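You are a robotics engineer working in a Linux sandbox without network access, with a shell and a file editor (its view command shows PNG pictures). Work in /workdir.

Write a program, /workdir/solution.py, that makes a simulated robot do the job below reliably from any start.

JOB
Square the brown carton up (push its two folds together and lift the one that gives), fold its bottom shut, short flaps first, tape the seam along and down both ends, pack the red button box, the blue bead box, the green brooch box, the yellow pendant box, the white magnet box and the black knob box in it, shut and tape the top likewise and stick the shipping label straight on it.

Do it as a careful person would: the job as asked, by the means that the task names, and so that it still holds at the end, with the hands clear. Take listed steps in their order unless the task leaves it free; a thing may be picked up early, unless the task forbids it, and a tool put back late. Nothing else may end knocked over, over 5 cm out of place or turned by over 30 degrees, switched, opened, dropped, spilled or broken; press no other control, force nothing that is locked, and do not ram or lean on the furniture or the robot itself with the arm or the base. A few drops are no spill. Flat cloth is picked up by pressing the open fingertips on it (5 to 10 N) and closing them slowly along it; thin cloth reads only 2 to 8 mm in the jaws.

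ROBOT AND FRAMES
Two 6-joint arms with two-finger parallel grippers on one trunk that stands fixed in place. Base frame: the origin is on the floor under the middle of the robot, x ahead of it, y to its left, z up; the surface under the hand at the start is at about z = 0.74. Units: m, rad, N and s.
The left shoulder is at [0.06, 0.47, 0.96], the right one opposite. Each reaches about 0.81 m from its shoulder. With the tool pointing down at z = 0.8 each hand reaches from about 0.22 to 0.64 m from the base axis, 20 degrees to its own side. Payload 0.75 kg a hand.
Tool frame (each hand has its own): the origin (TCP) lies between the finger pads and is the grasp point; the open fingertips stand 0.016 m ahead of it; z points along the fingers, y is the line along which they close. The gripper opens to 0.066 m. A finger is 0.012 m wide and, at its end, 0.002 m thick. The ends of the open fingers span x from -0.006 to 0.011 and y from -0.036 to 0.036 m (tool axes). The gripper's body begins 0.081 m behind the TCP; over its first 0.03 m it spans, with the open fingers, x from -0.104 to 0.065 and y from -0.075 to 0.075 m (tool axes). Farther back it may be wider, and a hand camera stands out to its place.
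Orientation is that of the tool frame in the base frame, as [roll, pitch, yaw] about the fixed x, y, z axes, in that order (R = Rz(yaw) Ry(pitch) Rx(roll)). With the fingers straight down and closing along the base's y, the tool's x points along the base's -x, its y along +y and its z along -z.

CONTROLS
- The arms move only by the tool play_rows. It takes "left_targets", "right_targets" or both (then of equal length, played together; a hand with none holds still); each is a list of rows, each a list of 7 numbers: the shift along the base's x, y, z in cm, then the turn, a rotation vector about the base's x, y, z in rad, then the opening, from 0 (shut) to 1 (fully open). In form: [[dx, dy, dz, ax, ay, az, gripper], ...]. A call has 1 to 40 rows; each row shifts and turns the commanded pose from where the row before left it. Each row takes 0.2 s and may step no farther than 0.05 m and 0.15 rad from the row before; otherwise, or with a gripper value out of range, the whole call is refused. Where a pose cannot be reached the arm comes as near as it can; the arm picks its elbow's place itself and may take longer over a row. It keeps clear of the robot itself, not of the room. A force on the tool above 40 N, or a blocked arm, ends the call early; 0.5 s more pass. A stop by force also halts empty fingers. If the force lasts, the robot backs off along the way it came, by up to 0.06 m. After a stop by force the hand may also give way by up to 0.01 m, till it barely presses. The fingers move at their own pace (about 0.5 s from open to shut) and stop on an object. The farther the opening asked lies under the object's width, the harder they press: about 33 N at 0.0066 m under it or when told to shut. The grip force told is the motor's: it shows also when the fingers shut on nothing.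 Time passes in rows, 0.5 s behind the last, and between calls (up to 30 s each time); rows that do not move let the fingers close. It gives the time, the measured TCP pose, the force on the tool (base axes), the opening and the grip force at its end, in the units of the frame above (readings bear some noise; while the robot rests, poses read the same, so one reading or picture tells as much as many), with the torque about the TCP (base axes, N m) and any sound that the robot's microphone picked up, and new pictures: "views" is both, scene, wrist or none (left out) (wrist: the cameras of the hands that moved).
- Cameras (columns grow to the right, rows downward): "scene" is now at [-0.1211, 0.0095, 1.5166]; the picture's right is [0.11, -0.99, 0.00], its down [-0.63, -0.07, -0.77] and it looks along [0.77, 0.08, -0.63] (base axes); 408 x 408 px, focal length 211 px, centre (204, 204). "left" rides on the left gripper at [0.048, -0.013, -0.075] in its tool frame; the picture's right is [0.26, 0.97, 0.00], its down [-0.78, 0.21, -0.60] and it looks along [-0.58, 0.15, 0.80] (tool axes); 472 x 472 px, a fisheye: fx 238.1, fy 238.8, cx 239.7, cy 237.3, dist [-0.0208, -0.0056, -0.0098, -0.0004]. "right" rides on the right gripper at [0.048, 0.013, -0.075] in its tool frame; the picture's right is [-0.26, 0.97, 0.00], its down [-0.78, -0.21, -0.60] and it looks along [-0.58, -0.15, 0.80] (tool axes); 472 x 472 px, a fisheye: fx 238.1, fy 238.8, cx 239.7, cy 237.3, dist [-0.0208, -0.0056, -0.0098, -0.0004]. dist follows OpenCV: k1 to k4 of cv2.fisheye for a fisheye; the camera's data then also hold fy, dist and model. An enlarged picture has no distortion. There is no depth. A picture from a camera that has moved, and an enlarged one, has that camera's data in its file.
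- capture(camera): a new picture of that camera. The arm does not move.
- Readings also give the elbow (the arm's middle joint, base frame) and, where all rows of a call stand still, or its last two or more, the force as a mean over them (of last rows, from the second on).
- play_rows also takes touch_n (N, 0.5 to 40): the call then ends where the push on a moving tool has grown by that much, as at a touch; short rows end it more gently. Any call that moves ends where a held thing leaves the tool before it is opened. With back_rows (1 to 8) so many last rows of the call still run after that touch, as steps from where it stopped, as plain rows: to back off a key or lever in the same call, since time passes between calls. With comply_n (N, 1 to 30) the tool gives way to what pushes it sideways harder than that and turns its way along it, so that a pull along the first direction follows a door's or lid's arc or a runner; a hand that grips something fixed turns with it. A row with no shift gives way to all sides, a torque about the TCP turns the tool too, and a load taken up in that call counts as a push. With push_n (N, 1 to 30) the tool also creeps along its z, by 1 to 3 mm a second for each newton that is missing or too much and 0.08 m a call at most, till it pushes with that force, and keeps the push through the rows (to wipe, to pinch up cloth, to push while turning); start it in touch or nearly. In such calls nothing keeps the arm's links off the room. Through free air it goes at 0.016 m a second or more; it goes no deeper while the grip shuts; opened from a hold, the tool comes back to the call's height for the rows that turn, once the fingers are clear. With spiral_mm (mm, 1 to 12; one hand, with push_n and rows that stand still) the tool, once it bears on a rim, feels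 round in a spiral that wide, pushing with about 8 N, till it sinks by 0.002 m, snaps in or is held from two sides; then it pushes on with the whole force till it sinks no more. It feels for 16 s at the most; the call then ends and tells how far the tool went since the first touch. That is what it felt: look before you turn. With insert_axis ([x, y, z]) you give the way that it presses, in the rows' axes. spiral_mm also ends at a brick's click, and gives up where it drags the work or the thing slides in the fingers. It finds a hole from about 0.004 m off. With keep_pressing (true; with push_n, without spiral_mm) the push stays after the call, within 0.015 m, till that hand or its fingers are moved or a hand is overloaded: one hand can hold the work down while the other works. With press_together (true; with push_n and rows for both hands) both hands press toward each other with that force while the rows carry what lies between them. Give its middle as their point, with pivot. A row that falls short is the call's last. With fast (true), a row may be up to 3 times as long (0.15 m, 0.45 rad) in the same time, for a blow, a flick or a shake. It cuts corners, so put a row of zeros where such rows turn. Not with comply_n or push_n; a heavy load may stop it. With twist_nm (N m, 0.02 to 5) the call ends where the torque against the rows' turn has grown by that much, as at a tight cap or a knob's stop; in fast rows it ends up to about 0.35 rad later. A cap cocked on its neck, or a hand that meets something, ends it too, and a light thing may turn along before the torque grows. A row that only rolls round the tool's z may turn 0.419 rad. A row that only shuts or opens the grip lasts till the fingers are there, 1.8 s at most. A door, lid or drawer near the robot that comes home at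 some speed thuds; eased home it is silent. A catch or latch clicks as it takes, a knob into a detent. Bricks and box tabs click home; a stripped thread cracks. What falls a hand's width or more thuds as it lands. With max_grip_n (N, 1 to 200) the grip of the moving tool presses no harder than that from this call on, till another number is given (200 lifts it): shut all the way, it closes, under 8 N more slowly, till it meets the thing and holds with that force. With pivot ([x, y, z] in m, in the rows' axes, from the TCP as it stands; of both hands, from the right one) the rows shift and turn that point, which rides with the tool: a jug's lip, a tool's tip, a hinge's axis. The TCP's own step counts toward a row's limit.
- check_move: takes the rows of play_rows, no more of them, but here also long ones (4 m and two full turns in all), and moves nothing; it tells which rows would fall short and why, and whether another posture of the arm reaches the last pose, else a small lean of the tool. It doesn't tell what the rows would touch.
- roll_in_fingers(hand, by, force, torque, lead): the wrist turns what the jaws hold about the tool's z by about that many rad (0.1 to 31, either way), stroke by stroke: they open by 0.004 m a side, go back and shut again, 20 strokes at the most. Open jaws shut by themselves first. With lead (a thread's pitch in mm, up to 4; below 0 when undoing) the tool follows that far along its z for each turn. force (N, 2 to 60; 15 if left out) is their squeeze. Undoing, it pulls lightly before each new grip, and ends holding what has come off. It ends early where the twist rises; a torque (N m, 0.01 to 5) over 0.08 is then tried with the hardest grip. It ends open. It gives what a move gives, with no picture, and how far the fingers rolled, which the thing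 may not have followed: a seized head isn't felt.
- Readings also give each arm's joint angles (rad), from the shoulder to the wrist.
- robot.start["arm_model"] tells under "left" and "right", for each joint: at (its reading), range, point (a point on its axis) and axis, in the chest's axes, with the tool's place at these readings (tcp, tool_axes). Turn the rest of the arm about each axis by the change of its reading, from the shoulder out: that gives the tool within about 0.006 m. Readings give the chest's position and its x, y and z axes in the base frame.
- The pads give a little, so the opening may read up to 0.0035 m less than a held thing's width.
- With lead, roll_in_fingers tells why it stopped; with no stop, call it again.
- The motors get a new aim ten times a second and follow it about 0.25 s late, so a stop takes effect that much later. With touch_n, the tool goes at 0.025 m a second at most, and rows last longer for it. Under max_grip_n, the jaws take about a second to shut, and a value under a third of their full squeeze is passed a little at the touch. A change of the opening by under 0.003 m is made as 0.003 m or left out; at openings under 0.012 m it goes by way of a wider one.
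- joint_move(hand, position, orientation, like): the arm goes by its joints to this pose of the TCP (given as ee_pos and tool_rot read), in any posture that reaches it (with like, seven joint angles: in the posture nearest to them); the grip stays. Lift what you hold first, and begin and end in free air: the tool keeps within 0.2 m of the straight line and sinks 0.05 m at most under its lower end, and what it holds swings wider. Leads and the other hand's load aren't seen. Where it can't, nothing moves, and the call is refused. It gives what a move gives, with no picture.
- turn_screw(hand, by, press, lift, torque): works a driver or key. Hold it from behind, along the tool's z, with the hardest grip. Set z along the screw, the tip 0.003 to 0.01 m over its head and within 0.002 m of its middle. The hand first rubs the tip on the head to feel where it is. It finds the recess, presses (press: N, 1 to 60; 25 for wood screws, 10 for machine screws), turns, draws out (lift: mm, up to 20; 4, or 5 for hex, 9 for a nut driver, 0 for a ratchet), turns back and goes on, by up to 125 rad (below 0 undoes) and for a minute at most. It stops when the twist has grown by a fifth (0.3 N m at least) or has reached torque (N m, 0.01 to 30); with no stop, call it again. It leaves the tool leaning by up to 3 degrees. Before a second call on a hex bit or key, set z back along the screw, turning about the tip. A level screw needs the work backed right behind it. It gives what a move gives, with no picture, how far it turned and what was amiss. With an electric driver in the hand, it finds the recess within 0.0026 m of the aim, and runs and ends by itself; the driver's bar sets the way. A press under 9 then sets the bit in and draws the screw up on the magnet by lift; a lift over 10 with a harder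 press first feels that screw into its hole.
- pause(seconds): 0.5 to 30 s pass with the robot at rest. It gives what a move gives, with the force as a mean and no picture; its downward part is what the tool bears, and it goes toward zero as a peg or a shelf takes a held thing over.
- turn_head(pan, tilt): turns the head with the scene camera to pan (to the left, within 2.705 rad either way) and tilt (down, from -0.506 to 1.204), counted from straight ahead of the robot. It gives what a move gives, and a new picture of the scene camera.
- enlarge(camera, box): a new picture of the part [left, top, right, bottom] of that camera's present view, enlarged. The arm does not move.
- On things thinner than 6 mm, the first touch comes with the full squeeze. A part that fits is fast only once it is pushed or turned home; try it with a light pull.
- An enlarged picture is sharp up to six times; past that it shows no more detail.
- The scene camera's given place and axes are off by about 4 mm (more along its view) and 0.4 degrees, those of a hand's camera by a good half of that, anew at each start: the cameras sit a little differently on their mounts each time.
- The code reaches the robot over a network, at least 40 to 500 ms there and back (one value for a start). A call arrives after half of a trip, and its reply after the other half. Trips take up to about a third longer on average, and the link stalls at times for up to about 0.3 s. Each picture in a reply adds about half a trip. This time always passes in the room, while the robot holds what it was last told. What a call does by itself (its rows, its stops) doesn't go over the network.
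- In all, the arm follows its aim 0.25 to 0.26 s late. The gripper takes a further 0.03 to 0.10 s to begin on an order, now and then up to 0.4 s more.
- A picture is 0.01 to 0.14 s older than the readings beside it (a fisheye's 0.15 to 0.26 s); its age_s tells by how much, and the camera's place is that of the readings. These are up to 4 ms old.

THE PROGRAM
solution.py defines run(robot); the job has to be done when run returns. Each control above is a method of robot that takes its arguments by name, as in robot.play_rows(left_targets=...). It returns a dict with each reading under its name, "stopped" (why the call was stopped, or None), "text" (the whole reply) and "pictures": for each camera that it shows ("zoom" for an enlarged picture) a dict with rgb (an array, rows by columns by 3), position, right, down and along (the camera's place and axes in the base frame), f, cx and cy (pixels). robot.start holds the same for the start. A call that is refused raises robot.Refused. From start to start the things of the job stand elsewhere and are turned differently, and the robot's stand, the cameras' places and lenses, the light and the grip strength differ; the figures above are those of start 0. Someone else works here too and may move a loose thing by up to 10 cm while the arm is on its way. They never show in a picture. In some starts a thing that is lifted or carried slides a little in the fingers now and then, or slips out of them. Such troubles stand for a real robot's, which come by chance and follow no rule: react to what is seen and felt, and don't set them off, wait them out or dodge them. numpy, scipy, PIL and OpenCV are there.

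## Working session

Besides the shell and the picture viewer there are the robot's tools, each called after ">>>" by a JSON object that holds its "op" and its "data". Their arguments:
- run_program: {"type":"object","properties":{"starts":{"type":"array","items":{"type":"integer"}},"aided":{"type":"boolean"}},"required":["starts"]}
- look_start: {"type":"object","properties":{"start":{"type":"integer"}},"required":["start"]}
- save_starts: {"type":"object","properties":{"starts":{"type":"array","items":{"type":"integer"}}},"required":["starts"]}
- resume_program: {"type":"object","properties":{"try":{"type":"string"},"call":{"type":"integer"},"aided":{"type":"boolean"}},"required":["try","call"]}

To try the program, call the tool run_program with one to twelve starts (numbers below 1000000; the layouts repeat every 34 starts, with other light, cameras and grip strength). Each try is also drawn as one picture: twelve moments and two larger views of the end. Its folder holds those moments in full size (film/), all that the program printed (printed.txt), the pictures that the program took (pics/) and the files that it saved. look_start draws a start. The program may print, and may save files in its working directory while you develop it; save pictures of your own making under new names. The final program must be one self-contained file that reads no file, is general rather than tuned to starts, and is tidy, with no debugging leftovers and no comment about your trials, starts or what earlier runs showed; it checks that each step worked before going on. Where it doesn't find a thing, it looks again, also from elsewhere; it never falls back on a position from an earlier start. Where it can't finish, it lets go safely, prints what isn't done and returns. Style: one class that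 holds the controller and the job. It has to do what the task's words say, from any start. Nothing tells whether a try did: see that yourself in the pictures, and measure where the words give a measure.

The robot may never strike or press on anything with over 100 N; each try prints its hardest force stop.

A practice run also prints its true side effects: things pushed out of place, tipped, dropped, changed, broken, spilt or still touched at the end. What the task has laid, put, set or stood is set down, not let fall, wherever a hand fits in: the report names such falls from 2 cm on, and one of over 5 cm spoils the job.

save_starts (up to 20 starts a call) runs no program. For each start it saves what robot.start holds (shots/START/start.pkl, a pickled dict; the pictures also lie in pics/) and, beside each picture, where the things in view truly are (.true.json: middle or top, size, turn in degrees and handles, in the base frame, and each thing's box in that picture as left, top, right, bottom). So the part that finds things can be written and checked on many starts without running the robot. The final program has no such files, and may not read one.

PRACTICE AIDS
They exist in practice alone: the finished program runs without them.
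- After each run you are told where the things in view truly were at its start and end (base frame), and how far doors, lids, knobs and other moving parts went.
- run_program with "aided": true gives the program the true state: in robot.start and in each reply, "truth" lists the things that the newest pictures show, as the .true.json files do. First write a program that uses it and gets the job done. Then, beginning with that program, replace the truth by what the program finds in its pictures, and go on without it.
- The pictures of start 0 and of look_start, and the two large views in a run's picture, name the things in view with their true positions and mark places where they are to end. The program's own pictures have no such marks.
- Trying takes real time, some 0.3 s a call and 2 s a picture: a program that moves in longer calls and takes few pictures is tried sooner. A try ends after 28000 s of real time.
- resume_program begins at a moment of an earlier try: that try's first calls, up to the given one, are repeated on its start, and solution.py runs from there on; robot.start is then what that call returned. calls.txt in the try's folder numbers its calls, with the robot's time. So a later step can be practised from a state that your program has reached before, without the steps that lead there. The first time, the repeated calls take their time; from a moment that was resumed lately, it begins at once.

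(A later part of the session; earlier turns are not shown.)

```bash
cd /workdir && cat src/f_job.py | head -420
```

```text
    # ------------------------------------------------------------ squaring the carton up

    def slide_flat(self, goal):
        """Drag the flat carton under the fingertips till it lies square to the robot at a goal."""
        def fingers(t, height):
            phi = self.carton.phi + t * (90 - self.carton.phi)
            middle = self.carton.centre + t * (goal - self.carton.centre) + (TABLE + height) * UP
            return [tip_corner(middle + 0.105 * s * level_axes(phi)[0], aim(phi + 90 + 90 * s, 15)) for s in (1, -1)]

        top = WIDTH * sin(self.carton.theta)
        self.approach_carton(lambda: fingers(0, top + 0.075))
        self.arrive(*fingers(0, top + 0.035))
        self.push_both([fingers(t, 0.007) for t in np.linspace(0, 1.08, 5)], step=0.008)
        self.move(*fingers(1, top + 0.075))
        self.find_carton(centre=goal, phi=90, slack=0.04, theta_slack=30 * (top > 0.025))

    def on_folds(self, theta, squeeze, start, goal, lift=0.0, slid=0.0):
        """Waypoints that hold the two folds with the carton opened to an angle.

        The left hand stands on the table till the carton rocks on its lower edge, which keeps
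        the push level; from then on the carton slides from a start to a goal."""
        t = np.clip((theta - 68) / 50, slid, 1)
        phi = start.phi + t * (90 - start.phi)
        u = level_axes(phi)[0]
        edge = ((1 - t) * (start.centre + WIDTH / 2 * cos(start.theta) * u) + t * goal - LENGTH / 2 * u
                + (TABLE + CARD + lift) * UP)
        rock = max(0, theta - 60) / 2
        left = edge + LENGTH * (cos(rock) * u + sin(rock) * UP) - 0.002 * UP
        right = edge + WIDTH * (sin(theta - rock) * UP - cos(theta - rock) * u)
        inward, left_share = unit(right - left), min(squeeze / 2, 0.008 + rock / 5000)
        return (tip_corner(left + left_share * inward, aim(phi + 180, min(45, 15 + 1.5 * rock))),
                tip_corner(right - (squeeze - left_share) * inward, aim(phi, 15 + min(theta, 90) / 3)))

    def crack_open(self, goal, aim_off):
        """Push the folds together and lift the right one; if the carton gives, open it all the way."""
        def fingers(squeeze, lift=0.0):
            left, right = self.on_folds(self.carton.theta, squeeze, self.carton, goal, lift)
            return (left[0] + 0.004 * (squeeze < 0) * UP, *left[1:]), (right[0] + aim_off * UP, *right[1:])

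        self.approach_carton(lambda: fingers(-0.024, 0.07))
        start = self.carton
        self.arrive(*fingers(-0.024, 0.016))
        for squeeze in (-0.021, -0.014, -0.008, -0.003):
            self.move(*fingers(squeeze), step=0.006, touching=(LEFT,))
        with suppress(RuntimeError):
            self.push(*fingers(0.014), step=0.004)
            self.push_both([self.on_folds(start.theta + more, squeeze, start, goal)
                            for more, squeeze in ((8, 0.026), (18, 0.03), (28, 0.026))], step=0.008)
        left, right = (position + axes @ vec(-0.006, 0, 0.016) for position, axes in map(self.pose, SIDE))
        theta = np.degrees(np.arcsin(np.clip((right[2] - TABLE - CARD) / WIDTH, 0, 1)))
        centre = left - (LENGTH + WIDTH * cos(theta)) / 2 * level_axes(start.phi)[0]
        self.find_carton(centre=centre * vec(1, 1, 0), theta=theta, theta_slack=90)
        if self.carton.theta > start.theta + 18:
            self.overbend(start, goal)
        else:
            self.move_both([self.on_folds(theta, -0.03, start, goal, lift) for lift in (0.005, 0.07)], step=0.012)

    def overbend(self, start, goal):
        """Bend the creases well past square, so that the carton springs back to just short of square."""
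        self.push_both([self.on_folds(theta, 0.022, start, goal) for theta in np.linspace(self.carton.theta + 10, 133, 10)])
        self.reading = self.robot.pause(seconds=6)
        self.push_both([self.on_folds(theta, 0.012, start, goal, slid=1) for theta in (120, 105, 90)])
        self.move_both([self.on_folds(90, squeeze, start, goal, lift, 1) for squeeze, lift in ((-0.08, 0.015), (-0.1, 0.08))])
        self.carton = changed(self.carton, centre=goal, phi=90, theta=80)

    def plan_spots(self):
        """Choose where to work between the two boards; returns a place for the flat carton, short of the tape roll."""
        left = min(box.centre[1] for box in self.boxes) - 0.055
        right = (self.gun.centre + rot_z(self.gun.phi) @ vec(-0.075, 0.067, 0))[1]
        self.spot = vec(np.clip(self.gun.centre[0] - 0.1, 0.385, 0.4), np.clip(-0.005, right + 0.133, left - 0.143), 0)
        self.packing_spot = vec(0.365, min(0.05, left - 0.125), 0)
        return vec(max(0.345, self.gun.centre[0] - 0.085), (left + right) / 2, 0)

    def square_up(self):
        flat_place = self.plan_spots()
        goal = vec(0.455, np.clip(0.02, flat_place[1] - 0.04, flat_place[1] + 0.02), 0)
        aims = [0.0, 0.0015, -0.0015, 0.003, -0.003] * 2
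        for _ in range(14):
            start = self.carton
            if start.theta > 62:
                return
            astray = max(norm((start.centre - flat_place) * (0.6, 1, 0)) / 0.009, abs(start.phi - 90) / 4)
            if start.theta < 30 and astray > (1 if start.theta < 10 else 3):
                self.slide_flat(flat_place)
            elif aims:
                self.crack_open(goal, aims.pop(0))
                self.step_aside(LEFT, RIGHT)
                self.find_carton(slack=0.04, theta_slack=90)
        raise RuntimeError('the carton does not open')

    def stand_up(self):
        """Stand the carton bottom up by its upper flap, which the right hand keeps hold of."""
        def flap_grip(back=0.0, lift=0.0):
            centre, axes, _ = carton_blocks(self.carton)[4 + FAR_FLAP]
            tool = rot_z(self.carton.phi - 90) @ rot_y(-90) @ aim(90, 30)
            return centre + axes @ vec(-0.04, 0.008, 0) - back * tool[:, 2] + lift * UP, tool, 0.6

        if self.carton.stance != LYING:
            return
        self.square_up()
        self.approach_carton(lambda: (None, flap_grip(0.07, 0.03)))
        self.arrive(right=flap_grip(0.055))
        self.arrive(right=flap_grip())
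        self.pinch_card(RIGHT)
        carton, (grip, tool, _) = self.carton, flap_grip()
        lever = grip - carton.centre - (TABLE + CARD + WIDTH / 2 * sin(carton.theta)) * UP

        def raised(t, lift):
            swing = rot_y(90 * t) @ rot_z(t * (90 - carton.phi))
            height = TABLE + WIDTH / 2 * cos(90 * t) + (FLAP + HEIGHT / 2) * sin(90 * t) + lift
            return carton.centre + t * (self.spot - carton.centre) + height * UP + swing @ lever, swing @ tool, 0

        self.carton = changed(carton, stance=INVERTED, centre=self.spot, phi=90)
        self.move(right=[raised(t, 0.025 * min(1, 3 * t)) for t in np.arange(1, 7) / 6], step=0.015)
        self.push(right=raised(1, 0.002), step=0.008)
        # A new grip lets the carton settle, in case it has slid in the fingers.
        self.grip(RIGHT, 0.3)
        self.pinch_card(RIGHT)
        self.push(right=(self.pose(RIGHT)[0] - 0.002 * UP, None, None))
        self.find_carton(slack=0.03, theta_slack=12)

    # ------------------------------------------------------------ shutting an end

    def holds_card(self, hand):
        return 0.001 < self.width(hand) < 0.012

    def pinch_card(self, hand):
        self.grip(hand, 0)
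        if not self.holds_card(hand):
            raise RuntimeError(f'the {hand} hand missed the flap')

    def on_flap(self, flap, angle, radius, off, aside=0.0):
        """The point at a radius from a flap's hinge and `off` its outer face, were it folded in by an angle."""
        u, v = level_axes(self.carton.phi)
        out, along = ((-v, u), (u, v), (v, u), (-u, v))[flap]
        hinge = (self.carton.centre + ((LENGTH if flap % 2 else WIDTH) - CARD) / 2 * out
                 + (RIM[self.carton.stance] - flap % 2 * CARD) * UP)
        return (hinge + aside * along + radius * (cos(angle) * UP - sin(angle) * out)
                + (CARD + off) * (cos(angle) * out + sin(angle) * UP))

    def crease_left_flap(self):
        """With the far flap held, bend the left flap far in; that also pushes the carton square.

        The push is high up and close to the held wall, so that the flap gives before the walls do."""
        v = level_axes(self.carton.phi)[1]
        skew = max(0, WIDTH * cos(self.carton.theta))
        far_wall = carton_blocks(self.carton)[FAR_FLAP][0] * vec(1, 1, 0)
        self.carton = changed(self.carton, centre=far_wall - (WIDTH + CARD) / 2 * v, theta=90)
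        aside = (self.pose(RIGHT)[0] - self.carton.centre) @ v - np.clip(0.005 + 0.7 * skew, 0.016, 0.04)

        def fingers(angle, radius, off=0.0):
            return tip(self.on_flap(LEFT_FLAP, angle, radius, off, aside), aim(self.carton.phi + 205, 45), 0)

        self.travel(left=fingers(0, 0.12, 0.04))
        self.arrive(left=fingers(0, 0.062, 0.03))
        self.push(left=[fingers(angle, np.interp(angle, (65, 108), (0.062, 0.044))) for angle in range(0, 109, 12)],
                  step=0.008, hold=5)
        self.move(left=[fingers(angle, 0.045, 0.01) for angle in (75, 45)] + [fingers(10, 0.12, 0.03)])
        self.find_carton(flaps=[self.carton.flaps[NEAR_FLAP], 55, self.carton.flaps[FAR_FLAP], 0], theta_slack=10, flap_slack=25)
        if self.carton.flaps[LEFT_FLAP] < 47:
            raise RuntimeError('the left flap does not fold')

    def short_flaps_held(self):
        """Judged by three angles together, as the far flap then points at the camera and shades the others."""
        return sum(self.carton.flaps[flap] for flap in (LEFT_FLAP, FAR_FLAP, RIGHT_FLAP)) > 170

    def fold_flaps(self):
        """With the far flap held, fold the short flaps down and lay the far flap over them.

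        The left hand grips the near flap so deep that its inner finger holds the left flap down,
        and leans it over both short flaps while the right hand goes from the right to the far flap.
        The right hand then holds the carton down, as it may cling to the left hand's finger."""
        if self.short_flaps_held():
            return
        if not self.holds_card(RIGHT):
            self.straighten_flaps()
        self.crease_left_flap()
        phi, rest = self.carton.phi, min(0, self.carton.flaps[NEAR_FLAP])
        u, v = level_axes(phi)
        hinge = self.on_flap(NEAR_FLAP, 0, 0, -CARD)
        grip, tool, _ = tip(hinge + 0.066 * u + 0.002 * (UP - v), aim(phi + 180, 45), 0)
        edge = grip + FLAP * (cos(rest) * UP + sin(rest) * v)
        self.arrive(left=(edge + 0.035 * UP + 0.03 * u, tool, 0.6))
        self.push(left=[(edge - 0.018 * UP + 0.02 * u, None, 0.6), (grip + 0.05 * UP + 0.015 * u, None, 0.5)])
        if self.short_by(LEFT) > 0.012:
            raise RuntimeError('the left hand does not get over the near flap')
        self.push(left=[(grip + 0.025 * UP, None, 0.45), (grip, None, 0.45)])
        self.pinch_card(LEFT)
        self.withdraw(RIGHT, 0.6)

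        def near(angle):
            swing = turned(np.radians(angle) * u)
            return hinge + swing @ (grip - hinge), swing @ tool, 0

        def right(angle, radius, off=0.0, aside=-0.025):
            return tip(self.on_flap(RIGHT_FLAP, angle, radius, off + 0.003, aside), aim(phi, 45), 0.4)

        def far(angle, radius, off=0.0):
            flare = FLAP * sin(max(0, -angle))
            return tip(self.on_flap(FAR_FLAP, max(0, angle), radius, off + flare + 0.004, -0.048), aim(phi, 45), 0)

        self.travel(right=right(0, 0.12, 0.04))
        self.arrive(right=right(0, 0.055, 0.025))
        self.push(right=[right(angle, 0.055 - min(angle, 75) / 4400) for angle in range(0, 106, 15)]
                  + [right(105, 0.038, 0, 0.015)])
        self.push(left=[near(angle) for angle in (10, 20, 30, 40, 50)])
        self.move(right=[right(60, 0.05, 0.02, 0.015), right(20, 0.09, 0.04, 0.015)], step=0.015)
        behind = far(rest, 0.055, 0.022)
        self.arrive(right=[(behind[0] + lift * UP - back * u, *behind[1:])
                           for lift, back in ((0.065, 0.09), (0.045, 0.03), (0, 0))])
        self.push(right=[far(angle, 0.055 - max(angle, 0) / 9000) for angle in np.linspace(rest, 100, 10)])
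        self.push(left=[near(angle) for angle in (40, 30, 20)])
        self.grip(LEFT, 0.4)
        self.move(left=(near(20)[0] + turned(np.radians(20) * u) @ (0.1 * UP + 0.04 * u), None, None))
        self.move(right=[far(angle, 0.05, 0.005) for angle in (75, 45, 25)] + [far(15, 0.1, 0.03)])
        self.carton = changed(self.carton, flaps=[20, 85, 47, 85])
        self.step_aside(LEFT, RIGHT)
        self.find_carton(flap_slack=30)
        if not self.short_flaps_held():
            raise RuntimeError('the far flap does not stay over the short flaps')

    def carton_at(self, spot, phi, leeway):
        return norm(self.carton.centre - spot) < 0.015 * leeway and abs(self.carton.phi - phi) < 5 * leeway

    def shift_carton(self, spot, phi, leeway=1):
        """Slide the standing carton to a spot and turn it, held by two opposite corners that are within reach."""
        def fingers(t, off, lift=0.0):
            heading = self.carton.phi + t * (phi - self.carton.phi)
            u, v = level_axes(heading)
            middle = self.carton.centre + t * (spot - self.carton.centre) + (RIM[self.carton.stance] - 0.032 + lift) * UP
            corner = (LENGTH / 2 + lift) * u + WIDTH / 2 * diagonal * v + (off - 0.033) * unit(u + diagonal * v)
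            lean = np.interp(min(self.carton.flaps), (-30, -10), (45, 25))
            return [tip(middle + s * corner,
                        turned(stretch * vec(-s, -1, 0)) @ aim(heading + 90 + 90 * s - 45 * diagonal, lean), 1)
                    for s in (1, -1)]

        def within_reach(t):
            return all(self.ease_at(hand, *place[:2]) > 0.2
                       for places in (fingers(t, 0), fingers(t, 0.04, 0.04)) for hand, place in zip(SIDE, places))

        for _ in range(5):
            if self.carton_at(spot, phi, leeway):
                return
            ways = []
            for stretch, diagonal in product((0, 0.25), (1, -1)):
                ways.append((list(takewhile(within_reach, np.linspace(0, 1, 9))), stretch, diagonal))
            way, stretch, diagonal = max(ways, key=lambda entry: len(entry[0]))
            if len(way) < 2:
                break
            self.approach_carton(lambda: fingers(0, 0.04, 0.04))
            self.arrive(*fingers(0, 0.03))
            self.push_both([fingers(t, -0.004) for t in way])
            self.move_both([fingers(way[-1], 0.035), fingers(way[-1], 0.04, 0.04)])
            self.carton = changed(self.carton, centre=self.carton.centre + way[-1] * (spot - self.carton.centre),
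                                  phi=self.carton.phi + way[-1] * (phi - self.carton.phi))
            self.step_aside(LEFT, RIGHT)
            self.find_carton()
        raise RuntimeError('the carton does not go to its place')

    def shut_end(self):
        """Turn the carton for taping and crease both long flaps down together."""
        def fingers(angle, radius, off=0.0):
            phi = self.carton.phi
            return (tip(self.on_flap(FAR_FLAP, angle, radius, off, 0.005), aim(phi + 135, 47), 0),
                    tip(self.on_flap(NEAR_FLAP, angle, radius, off, -0.005), aim(phi - 55, 45), 0))

        self.shift_carton(self.spot, TAPING_HEADING)
        self.approach_carton(lambda: fingers(10, 0.11, 0.04))
        self.arrive(*fingers(10, 0.055, 0.02))
        self.push_both([fingers(angle, 0.055 - angle / 6400) for angle in range(15, 91, 15)]
                       + [fingers(90, 0.041, -0.008)], hold=10)
        self.move_both([fingers(75, 0.045), fingers(55, 0.05), fingers(35, 0.06, 0.02), fingers(20, 0.09, 0.05)],
                       step=0.015)
        self.carton = changed(self.carton, flaps=[47, 87, 47, 87])
        self.step_aside(LEFT, RIGHT)
        self.find_carton(flap_slack=35)
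        if min(self.carton.flaps[NEAR_FLAP], self.carton.flaps[FAR_FLAP]) < 36:
            raise RuntimeError('the long flaps do not fold')

    # ------------------------------------------------------------ taping

    def holding_gun(self, origin, axes):
        """Waypoint that puts the held gun at a place."""
        tool = axes @ self.held_gun.axes.T
        return origin - tool @ self.held_gun.origin, tool, 0

    def fetch_gun(self):
        def handle(back):
            grip = self.gun.centre + axes_of(self.gun) @ GUN_GRIP
            tool = max((axes_of(self.gun) @ aim(0, lean, 180) for lean in (GUN_LEAN[self.carton.stance], 20)),
                       key=lambda axes: min(0.4, self.ease_at(RIGHT, grip, axes)))
            return grip - back * tool[:, 2], tool, 0.7

        if self.held_gun:
            self.return_gun()
        if self.gun_home:
            self.recover_gun()
        self.shift_carton(self.spot, TAPING_HEADING, 1.5)
        self.approach(self.gun, RIGHT, lambda: handle(0.07))
        self.grip_gun(*handle(0))
        self.gun_home = self.gun_home or changed(self.gun)
        self.travel(right=[(handle(0)[0] + 0.09 * UP, handle(0)[1], 0), *self.gun_swing()])

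    def grip_gun(self, position, tool, opening):
        self.arrive(right=(position - 0.05 * tool[:, 2], tool, opening))
        self.arrive(right=(position, tool, opening), step=0.012)
        self.grip(RIGHT, 0)
        if not 0.018 < self.width(RIGHT) < 0.034:
            raise RuntimeError('the hand missed the handle of the tape gun')
        position, tool = self.pose(RIGHT)
        self.note_held_gun(SimpleNamespace(origin=(self.gun.centre - position) @ tool, axes=tool.T @ axes_of(self.gun)))

    def plan_regrip(self):
        """A grip on the fallen gun's handle, and the same with the gun on its board and as near the right way as can be."""
        def waypoint(gun, grip):
            return gun.centre + axes_of(gun) @ vec(-0.06, GUN_GRIP[1], 0), axes_of(gun) @ grip, 0.8

        def fits(gun, grip):
            return self.fitness(RIGHT, waypoint(gun, grip), obstacles + blocks_of(gun)[1:]) > 0.5

        obstacles, home = self.obstacles(but=self.gun), self.gun_home
        grips = [rot_x(side) @ aim(0, lean, flip)
                 for lean, side, flip in product((35, 15, 55, -5, -25), range(0, 360, 90), (180, 0))]
        grips = [grip for grip in grips if fits(self.gun, grip)]
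        for roll, turn in product((0, 35, -35, 105, -105, 180), (0, 30, -30, 60, -60, 150, -150, 180)):
            goal = resting(changed(home, centre=home.centre + vec(-0.025, 0.01, 0), phi=home.phi + turn, rest=rot_x(roll)), BOARD)
            if clearance(skin(blocks_of(goal)), obstacles) > 0.01:
                for grip in (grip for grip in grips if fits(goal, grip)):
                    return waypoint(self.gun, grip), waypoint(goal, grip), goal
        return None

    def recover_gun(self):
        """Bring the fallen gun back to its board and roll it right side up there, a part of the way with each grip.

        Its nose sags in such a grip, so it is lifted high and laid down nose first."""
        for _ in range(6):
            if self.gun.lost_at is not None:
                self.find_fallen(self.gun, RIGHT)
            if (norm(self.gun.centre - self.gun_home.centre) < 0.07
                    and norm(turn_of(axes_of(self.gun) @ axes_of(self.gun_home).T)) < 0.6):
                return
            if not self.plan_regrip():
                self.shift_carton(self.packing_spot, 90)
            if not (plan := self.plan_regrip()):
                break
            (start, tool, opening), (end, end_tool, _), goal = plan
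            self.travel(right=(start - 0.07 * tool[:, 2], tool, opening))
            self.gun.lost_at = self.gun.centre
            self.grip_gun(start, tool, opening)
            self.move(right=(start + 0.17 * UP + 0.04 * self.inward(RIGHT), None, None))
            self.travel(right=(end + 0.17 * UP + 0.06 * axes_of(goal)[:, 0], end_tool, 0))
            self.push(right=[(end + lift * UP, None, None) for lift in (0.06, 0.004)])
            self.gun = changed(goal, lost_at=goal.centre)
            self.note_held_gun(None)
            self.withdraw(RIGHT, 1, 0.1)
            self.move(right=(self.arms[RIGHT].position + 0.08 * UP, None, None))
        raise RuntimeError('the tape gun has slipped out and cannot be taken up again')

    def settle_gun(self):
        """If the gun has sagged in the fingers, push it back with the left hand while it hangs nose down."""
        wanted = GUN_LEAN[self.carton.stance]
        grip = vec(0.4, -0.03, 1.19)

        def finger(off):
            return tip(grip + rot_z(55) @ vec(0.02 + off, -0.024, -0.108), aim(-100, 60), 0)

        for further in (0.0, 0.006, 0.012, None):
            self.find_held_gun()
            if np.degrees(np.arcsin(self.held_gun.axes[2, 0])) < wanted + 6:
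                return
            if further is not None:
                self.travel(right=(grip, aim(55, 90 - wanted), 0))
                self.travel(left=finger(0.08))
                self.push(left=finger(-further), step=0.008, hold=1)
                self.move(left=finger(0.08))
                self.travel(right=self.gun_swing()[1])
        raise RuntimeError('the tape gun sits askew in the hand')

    def gun_swing(self):
        """Waypoints on which the gun turns between lying level and hanging nose down."""
        y = min(self.gun_home.centre[1], self.spot[1] - 0.25)
        return (vec(0.46, y, 1.0), aim(45, 45, -80), 0), (vec(0.48, y + 0.05, 1.12), aim(55, 65), 0)

    def note_held_gun(self, held):
        arm, self.held_gun = self.arms[RIGHT], held
        arm.laden, arm.load = bool(held), gun_blocks(held.origin, held.axes) if held else []

    def return_gun(self):
        def home(lift):
            return self.holding_gun(self.gun_home.centre + lift * UP, axes_of(self.gun_home) @ rot_y(-3))

        self.travel(right=[*self.gun_swing()[::-1], home(0.09), home(0.02)])
        self.push(right=home(0.002))
        self.gun, self.gun_home = self.gun_home, None
        self.note_held_gun(None)
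        self.withdraw(RIGHT, 0.7, 0.1)

    def roller_at(self, along, height, tilt, aside=0.0):
        """Waypoint that puts the gun's roller over the seam, with the nose down and tilted back."""
        u, v = level_axes(self.carton.phi)
        nose = -cos(tilt) * UP - sin(tilt) * u
        axes = np.c_[nose, np.cross(-v, nose), -v]
        return self.holding_gun(self.on_top(along, aside, height) - axes @ GUN_ROLLER, axes)

    def on_top(self, along, aside, height):
        u, v = level_axes(self.carton.phi)
        return self.carton.centre + along * u + aside * v + (RIM[self.carton.stance] + 0.003 + height) * UP

    def hold_top(self, along, aside, heading, lean, opening=1):
        tool = aim(self.carton.phi + heading, lean)
        self.travel(left=tip(self.on_top(along, aside, 0.08), tool, opening))
        self.arrive(left=tip(self.on_top(along, aside, 0.06), tool, opening))
        self.push(left=tip(self.on_top(along, aside, -0.011), tool, opening), step=0.008)

    def let_go_of_top(self):
        self.move(left=[(self.arms[LEFT].position + 0.05 * UP, None, None),
                        tip(self.on_top(0.02, 0.15, 0.09), aim(self.carton.phi + 120, 35), 1)])

    def lay_tape(self):
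        """Roll one strip up the far end, along the seam and down the near end, and tear it off.
```

```bash
cd /workdir && sed -n 420,802p src/f_job.py
```

```text
        """Roll one strip up the far end, along the seam and down the near end, and tear it off.

        The left hand holds the carton down, always out of the gun's way. Tape is heard to rip
        off the roll as it is laid, and to snap where it is cut."""
        def roll(*places):
            self.push(right=[self.roller_at(*place) for place in places], step=0.006, turn=0.06)

        if not (self.held_gun and self.carton_at(self.spot, TAPING_HEADING, 2)):
            self.fetch_gun()
        self.settle_gun()
        self.approach_carton(lambda: (None, self.roller_at(-0.15, 0.03, -8, -0.07)))
        if not self.carton_at(self.spot, TAPING_HEADING, 2):
            raise RuntimeError('the carton has left its place')
        self.find_held_gun()
        self.hold_top(0.07, 0, 180, 30)
        self.carton = changed(self.carton, flaps=[90] * 4)
        self.move(right=[self.roller_at(-0.135, -0.02, -8, -0.01), self.roller_at(-0.135, -0.06, -8)], step=0.015)
        self.move(right=self.roller_at(-0.127, -0.049, -8), step=0.004)
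        self.heard = ''
        roll((-0.088, -0.045, -8), (-0.088, -0.032, -8))
        started, self.heard = 'rip' in self.heard, ''
        roll((-0.088, -0.004, -8), (-0.09, 0.022, -8))
        self.move(right=self.roller_at(-0.097, 0.018, -8))
        snug = self.width(RIGHT)
        roll((-0.097, -0.018, -10, -0.005), (-0.01, -0.018, -12, -0.005))
        # Pressed down, the gun twists and prises the jaws apart, and its roller runs ahead by as much.
        end = 0.093 - 9 * np.clip(self.width(RIGHT) - snug, 0, 0.003)
        self.let_go_of_top()
        self.hold_top(-0.055, 0.057, 102, 47, 0)
        roll((0.05, -0.018, -12, -0.005), (end, -0.018, -5, -0.005))
        self.move(right=[self.roller_at(end, 0.018, -5)] + [self.roller_at(0.105, 0.018, t) for t in (15, 35, 59)])
        self.let_go_of_top()
        with suppress(RuntimeError):
            self.find_held_gun()
        self.find_carton()
        self.hold_top(-0.03, 0.01, 120, 35)
        self.arrive(right=[self.roller_at(0.128, 0.015, 59), self.roller_at(0.128, -0.016, 59)], step=0.008)
        roll((0.1, -0.02, 59), (0.088, -0.026, 59), (0.088, -0.03, 59))
        whole = 'snap' not in self.heard
        roll((0.088, -0.048, 58))
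        self.move(right=[self.roller_at(*place) for place in (
            (0.11, -0.048, 57), (0.133, -0.046, 56, -0.03), (0.145, -0.035, 52, -0.09), (0.135, 0.04, 30, -0.13),
            (0.05, 0.1, 0, -0.15))], step=0.015)
        self.let_go_of_top()
        self.travel(right=self.gun_swing()[1])
        self.find_carton()
        if not (started and whole and self.tape_is_on()):
            raise RuntimeError('the tape does not cover the seam and both ends')

    # ------------------------------------------------------------ turning the carton over

    def roll_over(self, spot, depth, height, overhang, hold_at, **outcome):
        """Lift the carton by its end walls and tip it a quarter turn toward the robot, onto a spot.

        Depth and height include the open flaps, which put its middle `overhang` behind that of the walls.
        The hands turn only till the carton tips on by itself."""
        def fingers(angle, off, lift=0.0):
            t = min(1, angle / 70)
            facing = rot_z((self.carton.phi - 90) * (1 - t))
            start = self.carton.centre + overhang * level_axes(self.carton.phi)[1]
            behind = t * (depth * cos(max(angle, 70)) + height * (1 - sin(max(angle, 70)))) / 2
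            middle = (start + t * (spot - start)
                      + vec(behind, 0, TABLE + (depth * sin(angle) + height * cos(angle)) / 2 + lift))
            return [tip(middle + facing @ rot_y(-angle) @ vec(hold_at[0], s * (0.11 + off), hold_at[1]),
                        facing @ rot_y(45 - min(angle, 55)) @ aim(-90 * s, 35, -90 * s), 0) for s in (1, -1)]

        self.approach_carton(lambda: fingers(0, 0.05, 0.04))
        self.arrive(*fingers(0, 0.02))
        self.push(*fingers(0, -0.008), step=0.008, hold=1)
        try:
            self.push_both([fingers(angle, -0.008, 0.015) for angle in (0, 15, 30, 45, 60)])
            self.push_both([fingers(70, -0.008, 0.003), fingers(80, -0.008), fingers(90, -0.008, -0.003)], step=0.008)
            self.move_both([fingers(90, 0.025), fingers(90, 0.06, 0.06)])
        finally:
            self.carton = changed(self.carton, phi=90, **outcome)
        self.find_carton(slack=0.04)

    def lay_on_side(self):
        if self.carton.stance == INVERTED:
            self.shift_carton(self.spot, 90)
            self.roll_over(self.spot, WIDTH, HEIGHT + FLAP + CARD, 0, (0.03, 0.026),
                           stance=LYING, centre=self.spot - vec(FLAP / 2, 0, 0))

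    def set_upright(self):
        if self.carton.stance == LYING:
            self.roll_over(self.packing_spot, HEIGHT + FLAP + CARD, WIDTH, FLAP / 2, (-0.004, 0.045),
                           stance=UPRIGHT, centre=self.packing_spot, flaps=[0] * 4)

    # ------------------------------------------------------------ packing

    def spread_flaps(self):
        """Bend the long flaps outward to make room for the hand."""
        def fingers(angle, radius, off=0.0):
            return [tip(self.on_flap(flap, -angle, radius, -2 * CARD - off), aim(self.carton.phi + heading, 30), 0)
                    for flap, heading in ((FAR_FLAP, 180), (NEAR_FLAP, 0))]

        self.shift_carton(self.packing_spot, 90)
        self.approach_carton(lambda: fingers(0, 0.12, 0.018))
        self.arrive(*fingers(0, 0.055, 0.018))
        self.push_both([fingers(angle, 0.055 - angle / 9000) for angle in np.linspace(0, 85, 7)])
        self.move_both([fingers(60, 0.05), fingers(34, 0.05, 0.005), fingers(20, 0.05, 0.02), fingers(0, 0.12, 0.018)])
        self.carton = changed(self.carton, flaps=[-33, 0, -33, 0])
        self.step_aside(LEFT, RIGHT)
        self.find_carton(flap_slack=35)
        if max(self.carton.flaps[NEAR_FLAP], self.carton.flaps[FAR_FLAP]) > -20:
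            raise RuntimeError('the long flaps do not stay spread')

    def way_to_box(self, box, heading):
        """Waypoints down to a grip on a box that leans as near a heading as there is room for, or None."""
        headings = sorted((abs(wrap(heading_of(side) - heading - 90)) + 200 * abs(side[2]), heading_of(side) - 90)
                          for side in (*axes_of(box).T, *-axes_of(box).T) if abs(side[2]) < 0.6)
        obstacles, best, best_fitness = self.obstacles(but=box), None, 0
        for slant, (lean, aside), (_, toward) in product(
                (0, 0.5, 1), ((20, 0), (5, 0), (40, 0), (20, 20), (20, -20)), headings):
            tool = aim(toward, lean) @ rot_x(aside)
            out = unit((1 - slant) * UP - slant * tool[:, 2])
            way = [(box.centre + 0.011 * UP + distance * out, tool, 1) for distance in (0.12, 0.07, 0.035, 0.015, 0)]
            fitness = min(self.fitness(LEFT, waypoint, obstacles) for waypoint in way)
            if fitness > 0.7:
                return way
            if fitness > best_fitness:
                best, best_fitness = way, fitness
        return best

    def pick_box(self, box, heading):
        def way():
            if not (waypoints := self.way_to_box(box, heading)):
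                raise RuntimeError(f'the hand cannot get at the {box.name}')
            return waypoints

        box.lost_at = box.centre
        self.approach(box, LEFT, lambda: way()[1])
        high, _, near, _, grip = way()
        self.arrive(left=near)
        self.move(left=grip, step=0.006)
        self.grip(LEFT, 0, force=15)
        self.check_held(box)
        position, tool = self.pose(LEFT)
        box.lost_at, box.home = None, box.home or (position, tool)
        self.held_box, self.arms[LEFT].load = box, placed(blocks_of(box), -position @ tool, tool.T)
        self.move(left=(high[0], None, None))
        self.check_held(box)

    def check_held(self, box):
        if not 0.028 < self.width(LEFT) < 0.058:
            raise RuntimeError(f'the {box.name} is not in the hand')

    def let_go_of_box(self, opening):
        self.held_box, self.arms[LEFT].load = None, []
        self.grip(LEFT, opening)

    def put_box_back(self):
        position, tool = self.held_box.home
        self.travel(left=(position + 0.07 * UP, tool, None))
        self.push(left=(position + 0.004 * UP, None, None))
        self.held_box.lost_at = position
        self.let_go_of_box(1)
        self.move(left=(position + 0.1 * UP, None, None))

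    def in_carton(self, box):
        """The box as the carton's frame has it, or None if it lies outside."""
        box = placed_thing(box, -self.carton.centre @ rot_z(self.carton.phi), -self.carton.phi)
        return box if (np.abs(box.centre[:2]) < (LENGTH / 2, WIDTH / 2)).all() else None

    def note_packed(self, box):
        self.packed.append(self.in_carton(box))
        self.boxes = [other for other in self.boxes if other.name != box.name]

    def filling(self, slot):
        """How high a place in the carton is filled; of two places as high, the more evenly filled is less."""
        heights = [z for box in self.packed for x, y, z in skin(blocks_of(box), 0.006)
                   if max(abs(x - COLUMN * slot[0]), abs(y + ROW * slot[1])) < 0.024]
        return round((max(heights, default=TABLE) - TABLE) / 0.02), -len(heights)

    def retake_box(self, box, heading):
        """Take up a box that has slipped into the carton; if the hand cannot, the box stays there."""
        try:
            self.pick_box(box, heading)
        except RuntimeError:
            self.free_hands()
            self.find_carton()
        if not self.held_box:
            self.find_fallen(box, LEFT)
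            if self.in_carton(box):
                print(f'The {box.name} slipped into the carton and lies there as it fell.')
                self.note_packed(box)

    def fetch_box(self, heading):
        """Take the first box that the hand can get at; the carton is slid aside if it leaves no room."""
        for box in (box for box in self.boxes if box.lost_at is not None):
            self.find_fallen(box, LEFT)
            if self.in_carton(box):
                return self.retake_box(box, heading)
        self.shift_carton(self.packing_spot, 90, 2.5)
        if not any(self.way_to_box(box, heading) for box in self.boxes):
            self.shift_carton(vec(self.packing_spot[0], *self.spot[1:]), 90)
        self.pick_box(next((box for box in self.boxes if self.way_to_box(box, heading)), self.boxes[0]), heading)

    def stow_box(self, column, row):
        """Set the held box down in the carton; in the end places it leans so that the hand clears the short flap."""
        def slot(rise, high=False):
            u, v = level_axes(self.carton.phi)
            leaning = turned(np.radians((11 if high else 22) * column) * v)
            tool = aim(self.carton.phi - 180 + 90 * row, 5 if high and row < 0 else 20)
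            place = (self.carton.centre + COLUMN * column * u + (ROW - 0.003 * (rise > 0)) * row * v
                     + (TABLE + 0.038 + 0.0077 * abs(column)) * UP)
            return place + rise * (UP - 0.16 * column * u), leaning @ tool, None

        self.approach_carton(lambda: (slot(0.175, high=True), None))
        self.arrive(left=slot(0.08))
        for rise in (0.03, 0.015, 0):
            self.push(left=slot(rise))
            if self.pose(LEFT)[0][2] > slot(rise)[0][2] + 0.012:
                break
        self.check_held(self.held_box)
        floor = TABLE + 2 * CARD + self.pose(LEFT)[0][2] - slot(0)[0][2]
        self.note_packed(resting(loose(self.held_box.name, slot(0)[0], self.carton.phi), floor))
        self.let_go_of_box(0.88)
        self.move(left=[slot(0.06), slot(0.175, high=True)], step=0.02)

    def pack_box(self):
        waiting, (column, row) = len(self.boxes), min(SLOTS, key=self.filling)
        for _ in range(4):
            if len(self.boxes) < max(waiting, 1):
                return
            if not self.held_box:
                self.fetch_box(45 * row - 45)
            if self.held_box and self.carton_at(self.packing_spot, 90, 2.5):
                self.stow_box(column, row)
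            elif self.held_box:
                self.put_box_back()
        raise RuntimeError('a box does not get into the carton')

    def straighten_flaps(self):
        """Bring both long flaps upright; the right hand keeps hold of the far one."""
        def fingers(spread, height, opening):
            u, v = level_axes(self.carton.phi)
            return [(self.carton.centre + s * (0.015 + height / 2) * u + (RIM[self.carton.stance] + height) * UP
                     - s * (WIDTH / 2 - 0.052 * spread * sin(self.carton.flaps[flap])) * v,
                     aim(self.carton.phi + 90 + 90 * s, 30), opening) for s, flap in ((1, NEAR_FLAP), (-1, FAR_FLAP))]

        self.shift_carton(self.spot if self.carton.stance == INVERTED else self.packing_spot, 90, 1.7)
        self.approach_carton(lambda: fingers(1, 0.13, 0.85))
        self.arrive(*fingers(1, 0.1, 0.85))
        self.push_both([fingers(1, 0.053, 0.85), fingers(0.55, 0.051, 0.4), fingers(0, 0.05, 0)], step=0.01)
        self.pinch_card(RIGHT)
        self.grip(LEFT, 0.7)
        self.move(left=fingers(0.2, 0.13, 0.7)[0])
        self.find_carton(flaps=list(self.carton.flaps * vec(0.4, 1, 0, 1)), flap_slack=15)

    # ------------------------------------------------------------ labelling

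    @staticmethod
    def at_label_corner(centre, phi, back=0.0, opening=0.0):
        tool = aim(phi + 70, 78, 90)
        return centre + rot_z(phi) @ vec(-0.052, -0.03, 0) - back * tool[:, 2], tool, opening

    def fetch_label(self):
        """Pinch the label by a free corner and pull it off its feeder."""
        def corner(out, up, *more):
            return self.at_label_corner(self.label.centre + rot_z(self.label.phi) @ vec(-out, 0, up), self.label.phi, *more)

        self.shift_carton(vec(0.415, *self.spot[1:]), TAPING_HEADING)
        self.approach(self.label, RIGHT, lambda: corner(0, 0.01, 0.07, 0.3))
        self.arrive(right=corner(0, 0, 0.04, 0.3))
        self.arrive(right=corner(0, 0, 0, 0.3), step=0.01)
        self.grip(RIGHT, 0)
        self.move(right=[corner(0.04, 0.012), corner(0.07, 0.07)], step=0.01)
        self.move(right=corner(0.04, 0.17))
        if fit_loose(self.scene_look(self.label.centre, 0.15), self.label, 0.004):
            raise RuntimeError('the label stays on its feeder')
        self.arms[RIGHT].load = [block((-0.01, -0.001, 0), (0.01, 0.001, 0.02))]

    def lay_label(self):
        """Lay the label lengthwise on the top, far end first, and hold it down while the fingers leave it."""
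        def over_carton(along, height):
            return self.at_label_corner(self.on_top(along, LABEL_ASIDE, height), self.carton.phi - 180)

        if self.arms[RIGHT].load:
            self.approach_carton(lambda: (None, over_carton(-0.01, 0.13)))
            self.arrive(right=over_carton(-0.01, 0.07))
            self.move(right=[over_carton(-0.008, 0.04), over_carton(0, 0.008)], step=0.006)
            self.arms[RIGHT].load = []
            spot = self.on_top(-0.02, LABEL_ASIDE, 0)
            self.travel(left=self.dabbing(spot, 0.05))
            self.push(left=self.dabbing(spot, -0.008), step=0.008)
            self.withdraw(RIGHT, 0.2, 0.04)
            self.move(right=(self.arms[RIGHT].position + 0.08 * UP, None, None))
            self.move(left=self.dabbing(spot, 0.05))

    def dabbing(self, point, height):
        return tip(point + height * UP, aim(self.carton.phi + 120, 30), 0)

    def label_on_top(self):
        self.step_aside(LEFT, RIGHT)
        self.find_carton()
        expected = loose(LABEL, self.on_top(0, LABEL_ASIDE, 0), self.carton.phi)
        label = fit_loose(self.scene_look(expected.centre, 0.16), expected, 0.07)
        if not label:
            raise RuntimeError('the label is not on the carton')
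        return label

    def dab_label(self):
        label = self.label_on_top()
        spots = [label.centre + rot_z(label.phi) @ vec(along, aside, 0)
                 for along, aside in ((0.015, 0), (0.042, 0.022), (0.042, -0.022), (-0.042, -0.022), (-0.042, 0.022))]
        self.travel(left=self.dabbing(spots[0], 0.05))
        for spot in spots:
            self.push(left=[self.dabbing(spot, height) for height in (0.02, -0.008, -0.008, 0.02)], step=0.01)
        self.move(left=self.dabbing(spots[-1], 0.05))
        if abs(wrap(self.label_on_top().phi - self.carton.phi, 180)) > 8:
            raise RuntimeError('the label sits crooked')

    # ------------------------------------------------------------ the job

    def free_hands(self):
        """Lift the hands off their work; they keep what they still carry."""
        for hand, arm in self.arms.items():
            with suppress(RuntimeError):
                self.push(**{hand: (*self.pose(hand), None)})
            if self.width(hand) < 0.015 and (self.held_box if hand == LEFT else self.held_gun):
                self.note_loss(hand)
            with suppress(RuntimeError):
                if not arm.load:
                    self.grip(hand, min(1, self.width(hand) / FULL_OPENING + 0.3))
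            for shift in (0.09 * UP, 0.08 * arm.laden * self.inward(hand)):
                with suppress(RuntimeError):
                    self.move(**{hand: (arm.position + shift, None, None)}, step=0.015)
        for hand in SIDE:
            with suppress(RuntimeError):
                self.step_aside(hand)

    def note_loss(self, hand):
        if hand == LEFT:
            self.held_box.lost_at = self.pose(hand)[0]
            self.held_box, self.arms[hand].load = None, []
        else:
            self.gun.lost_at = self.pose(hand)[0]
            self.note_held_gun(None)

    def attempt(self, action, tries=4):
        """Do an action; after a mishap free the hands, see how the carton stands now and try again."""
        for tries_left in reversed(range(tries)):
            before = self.carton
            try:
                return action()
            except RuntimeError:
                self.free_hands()
                if not tries_left:
                    raise
            if before:
                self.seek_carton(self.carton, before)

    def steps(self):
        """Each part of the job with its actions."""
        shutting, taping = [self.fold_flaps, self.shut_end], [self.fetch_gun, self.lay_tape, self.return_gun]
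        return [('find the things', [self.calibrate, self.survey]),
                ('square the carton up', [self.square_up]),
                ('fold the bottom shut', [self.stand_up, *shutting]),
                ('tape the bottom', taping),
                ('turn the carton over', [self.lay_on_side, self.set_upright, self.spread_flaps]),
                ('pack all the boxes', [self.pack_box] * len(BOXES)),
                ('fold the top shut', shutting),
                ('tape the top', taping),
                ('stick the label on', [self.fetch_label, self.lay_label, self.dab_label])]

    def put_things_back(self):
        if self.held_gun:
            self.return_gun()
        if self.held_box:
            self.put_box_back()

    def do_job(self):
        steps = self.steps()
        try:
            while steps:
                for action in steps[0][1]:
                    self.attempt(action)
                del steps[0]
        except (RuntimeError, self.robot.Refused) as error:
            print(f'Stopped: {error}. Not done: {"; ".join(name for name, _ in steps)}.')
            with suppress(RuntimeError, self.robot.Refused):
                self.attempt(self.put_things_back)
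```

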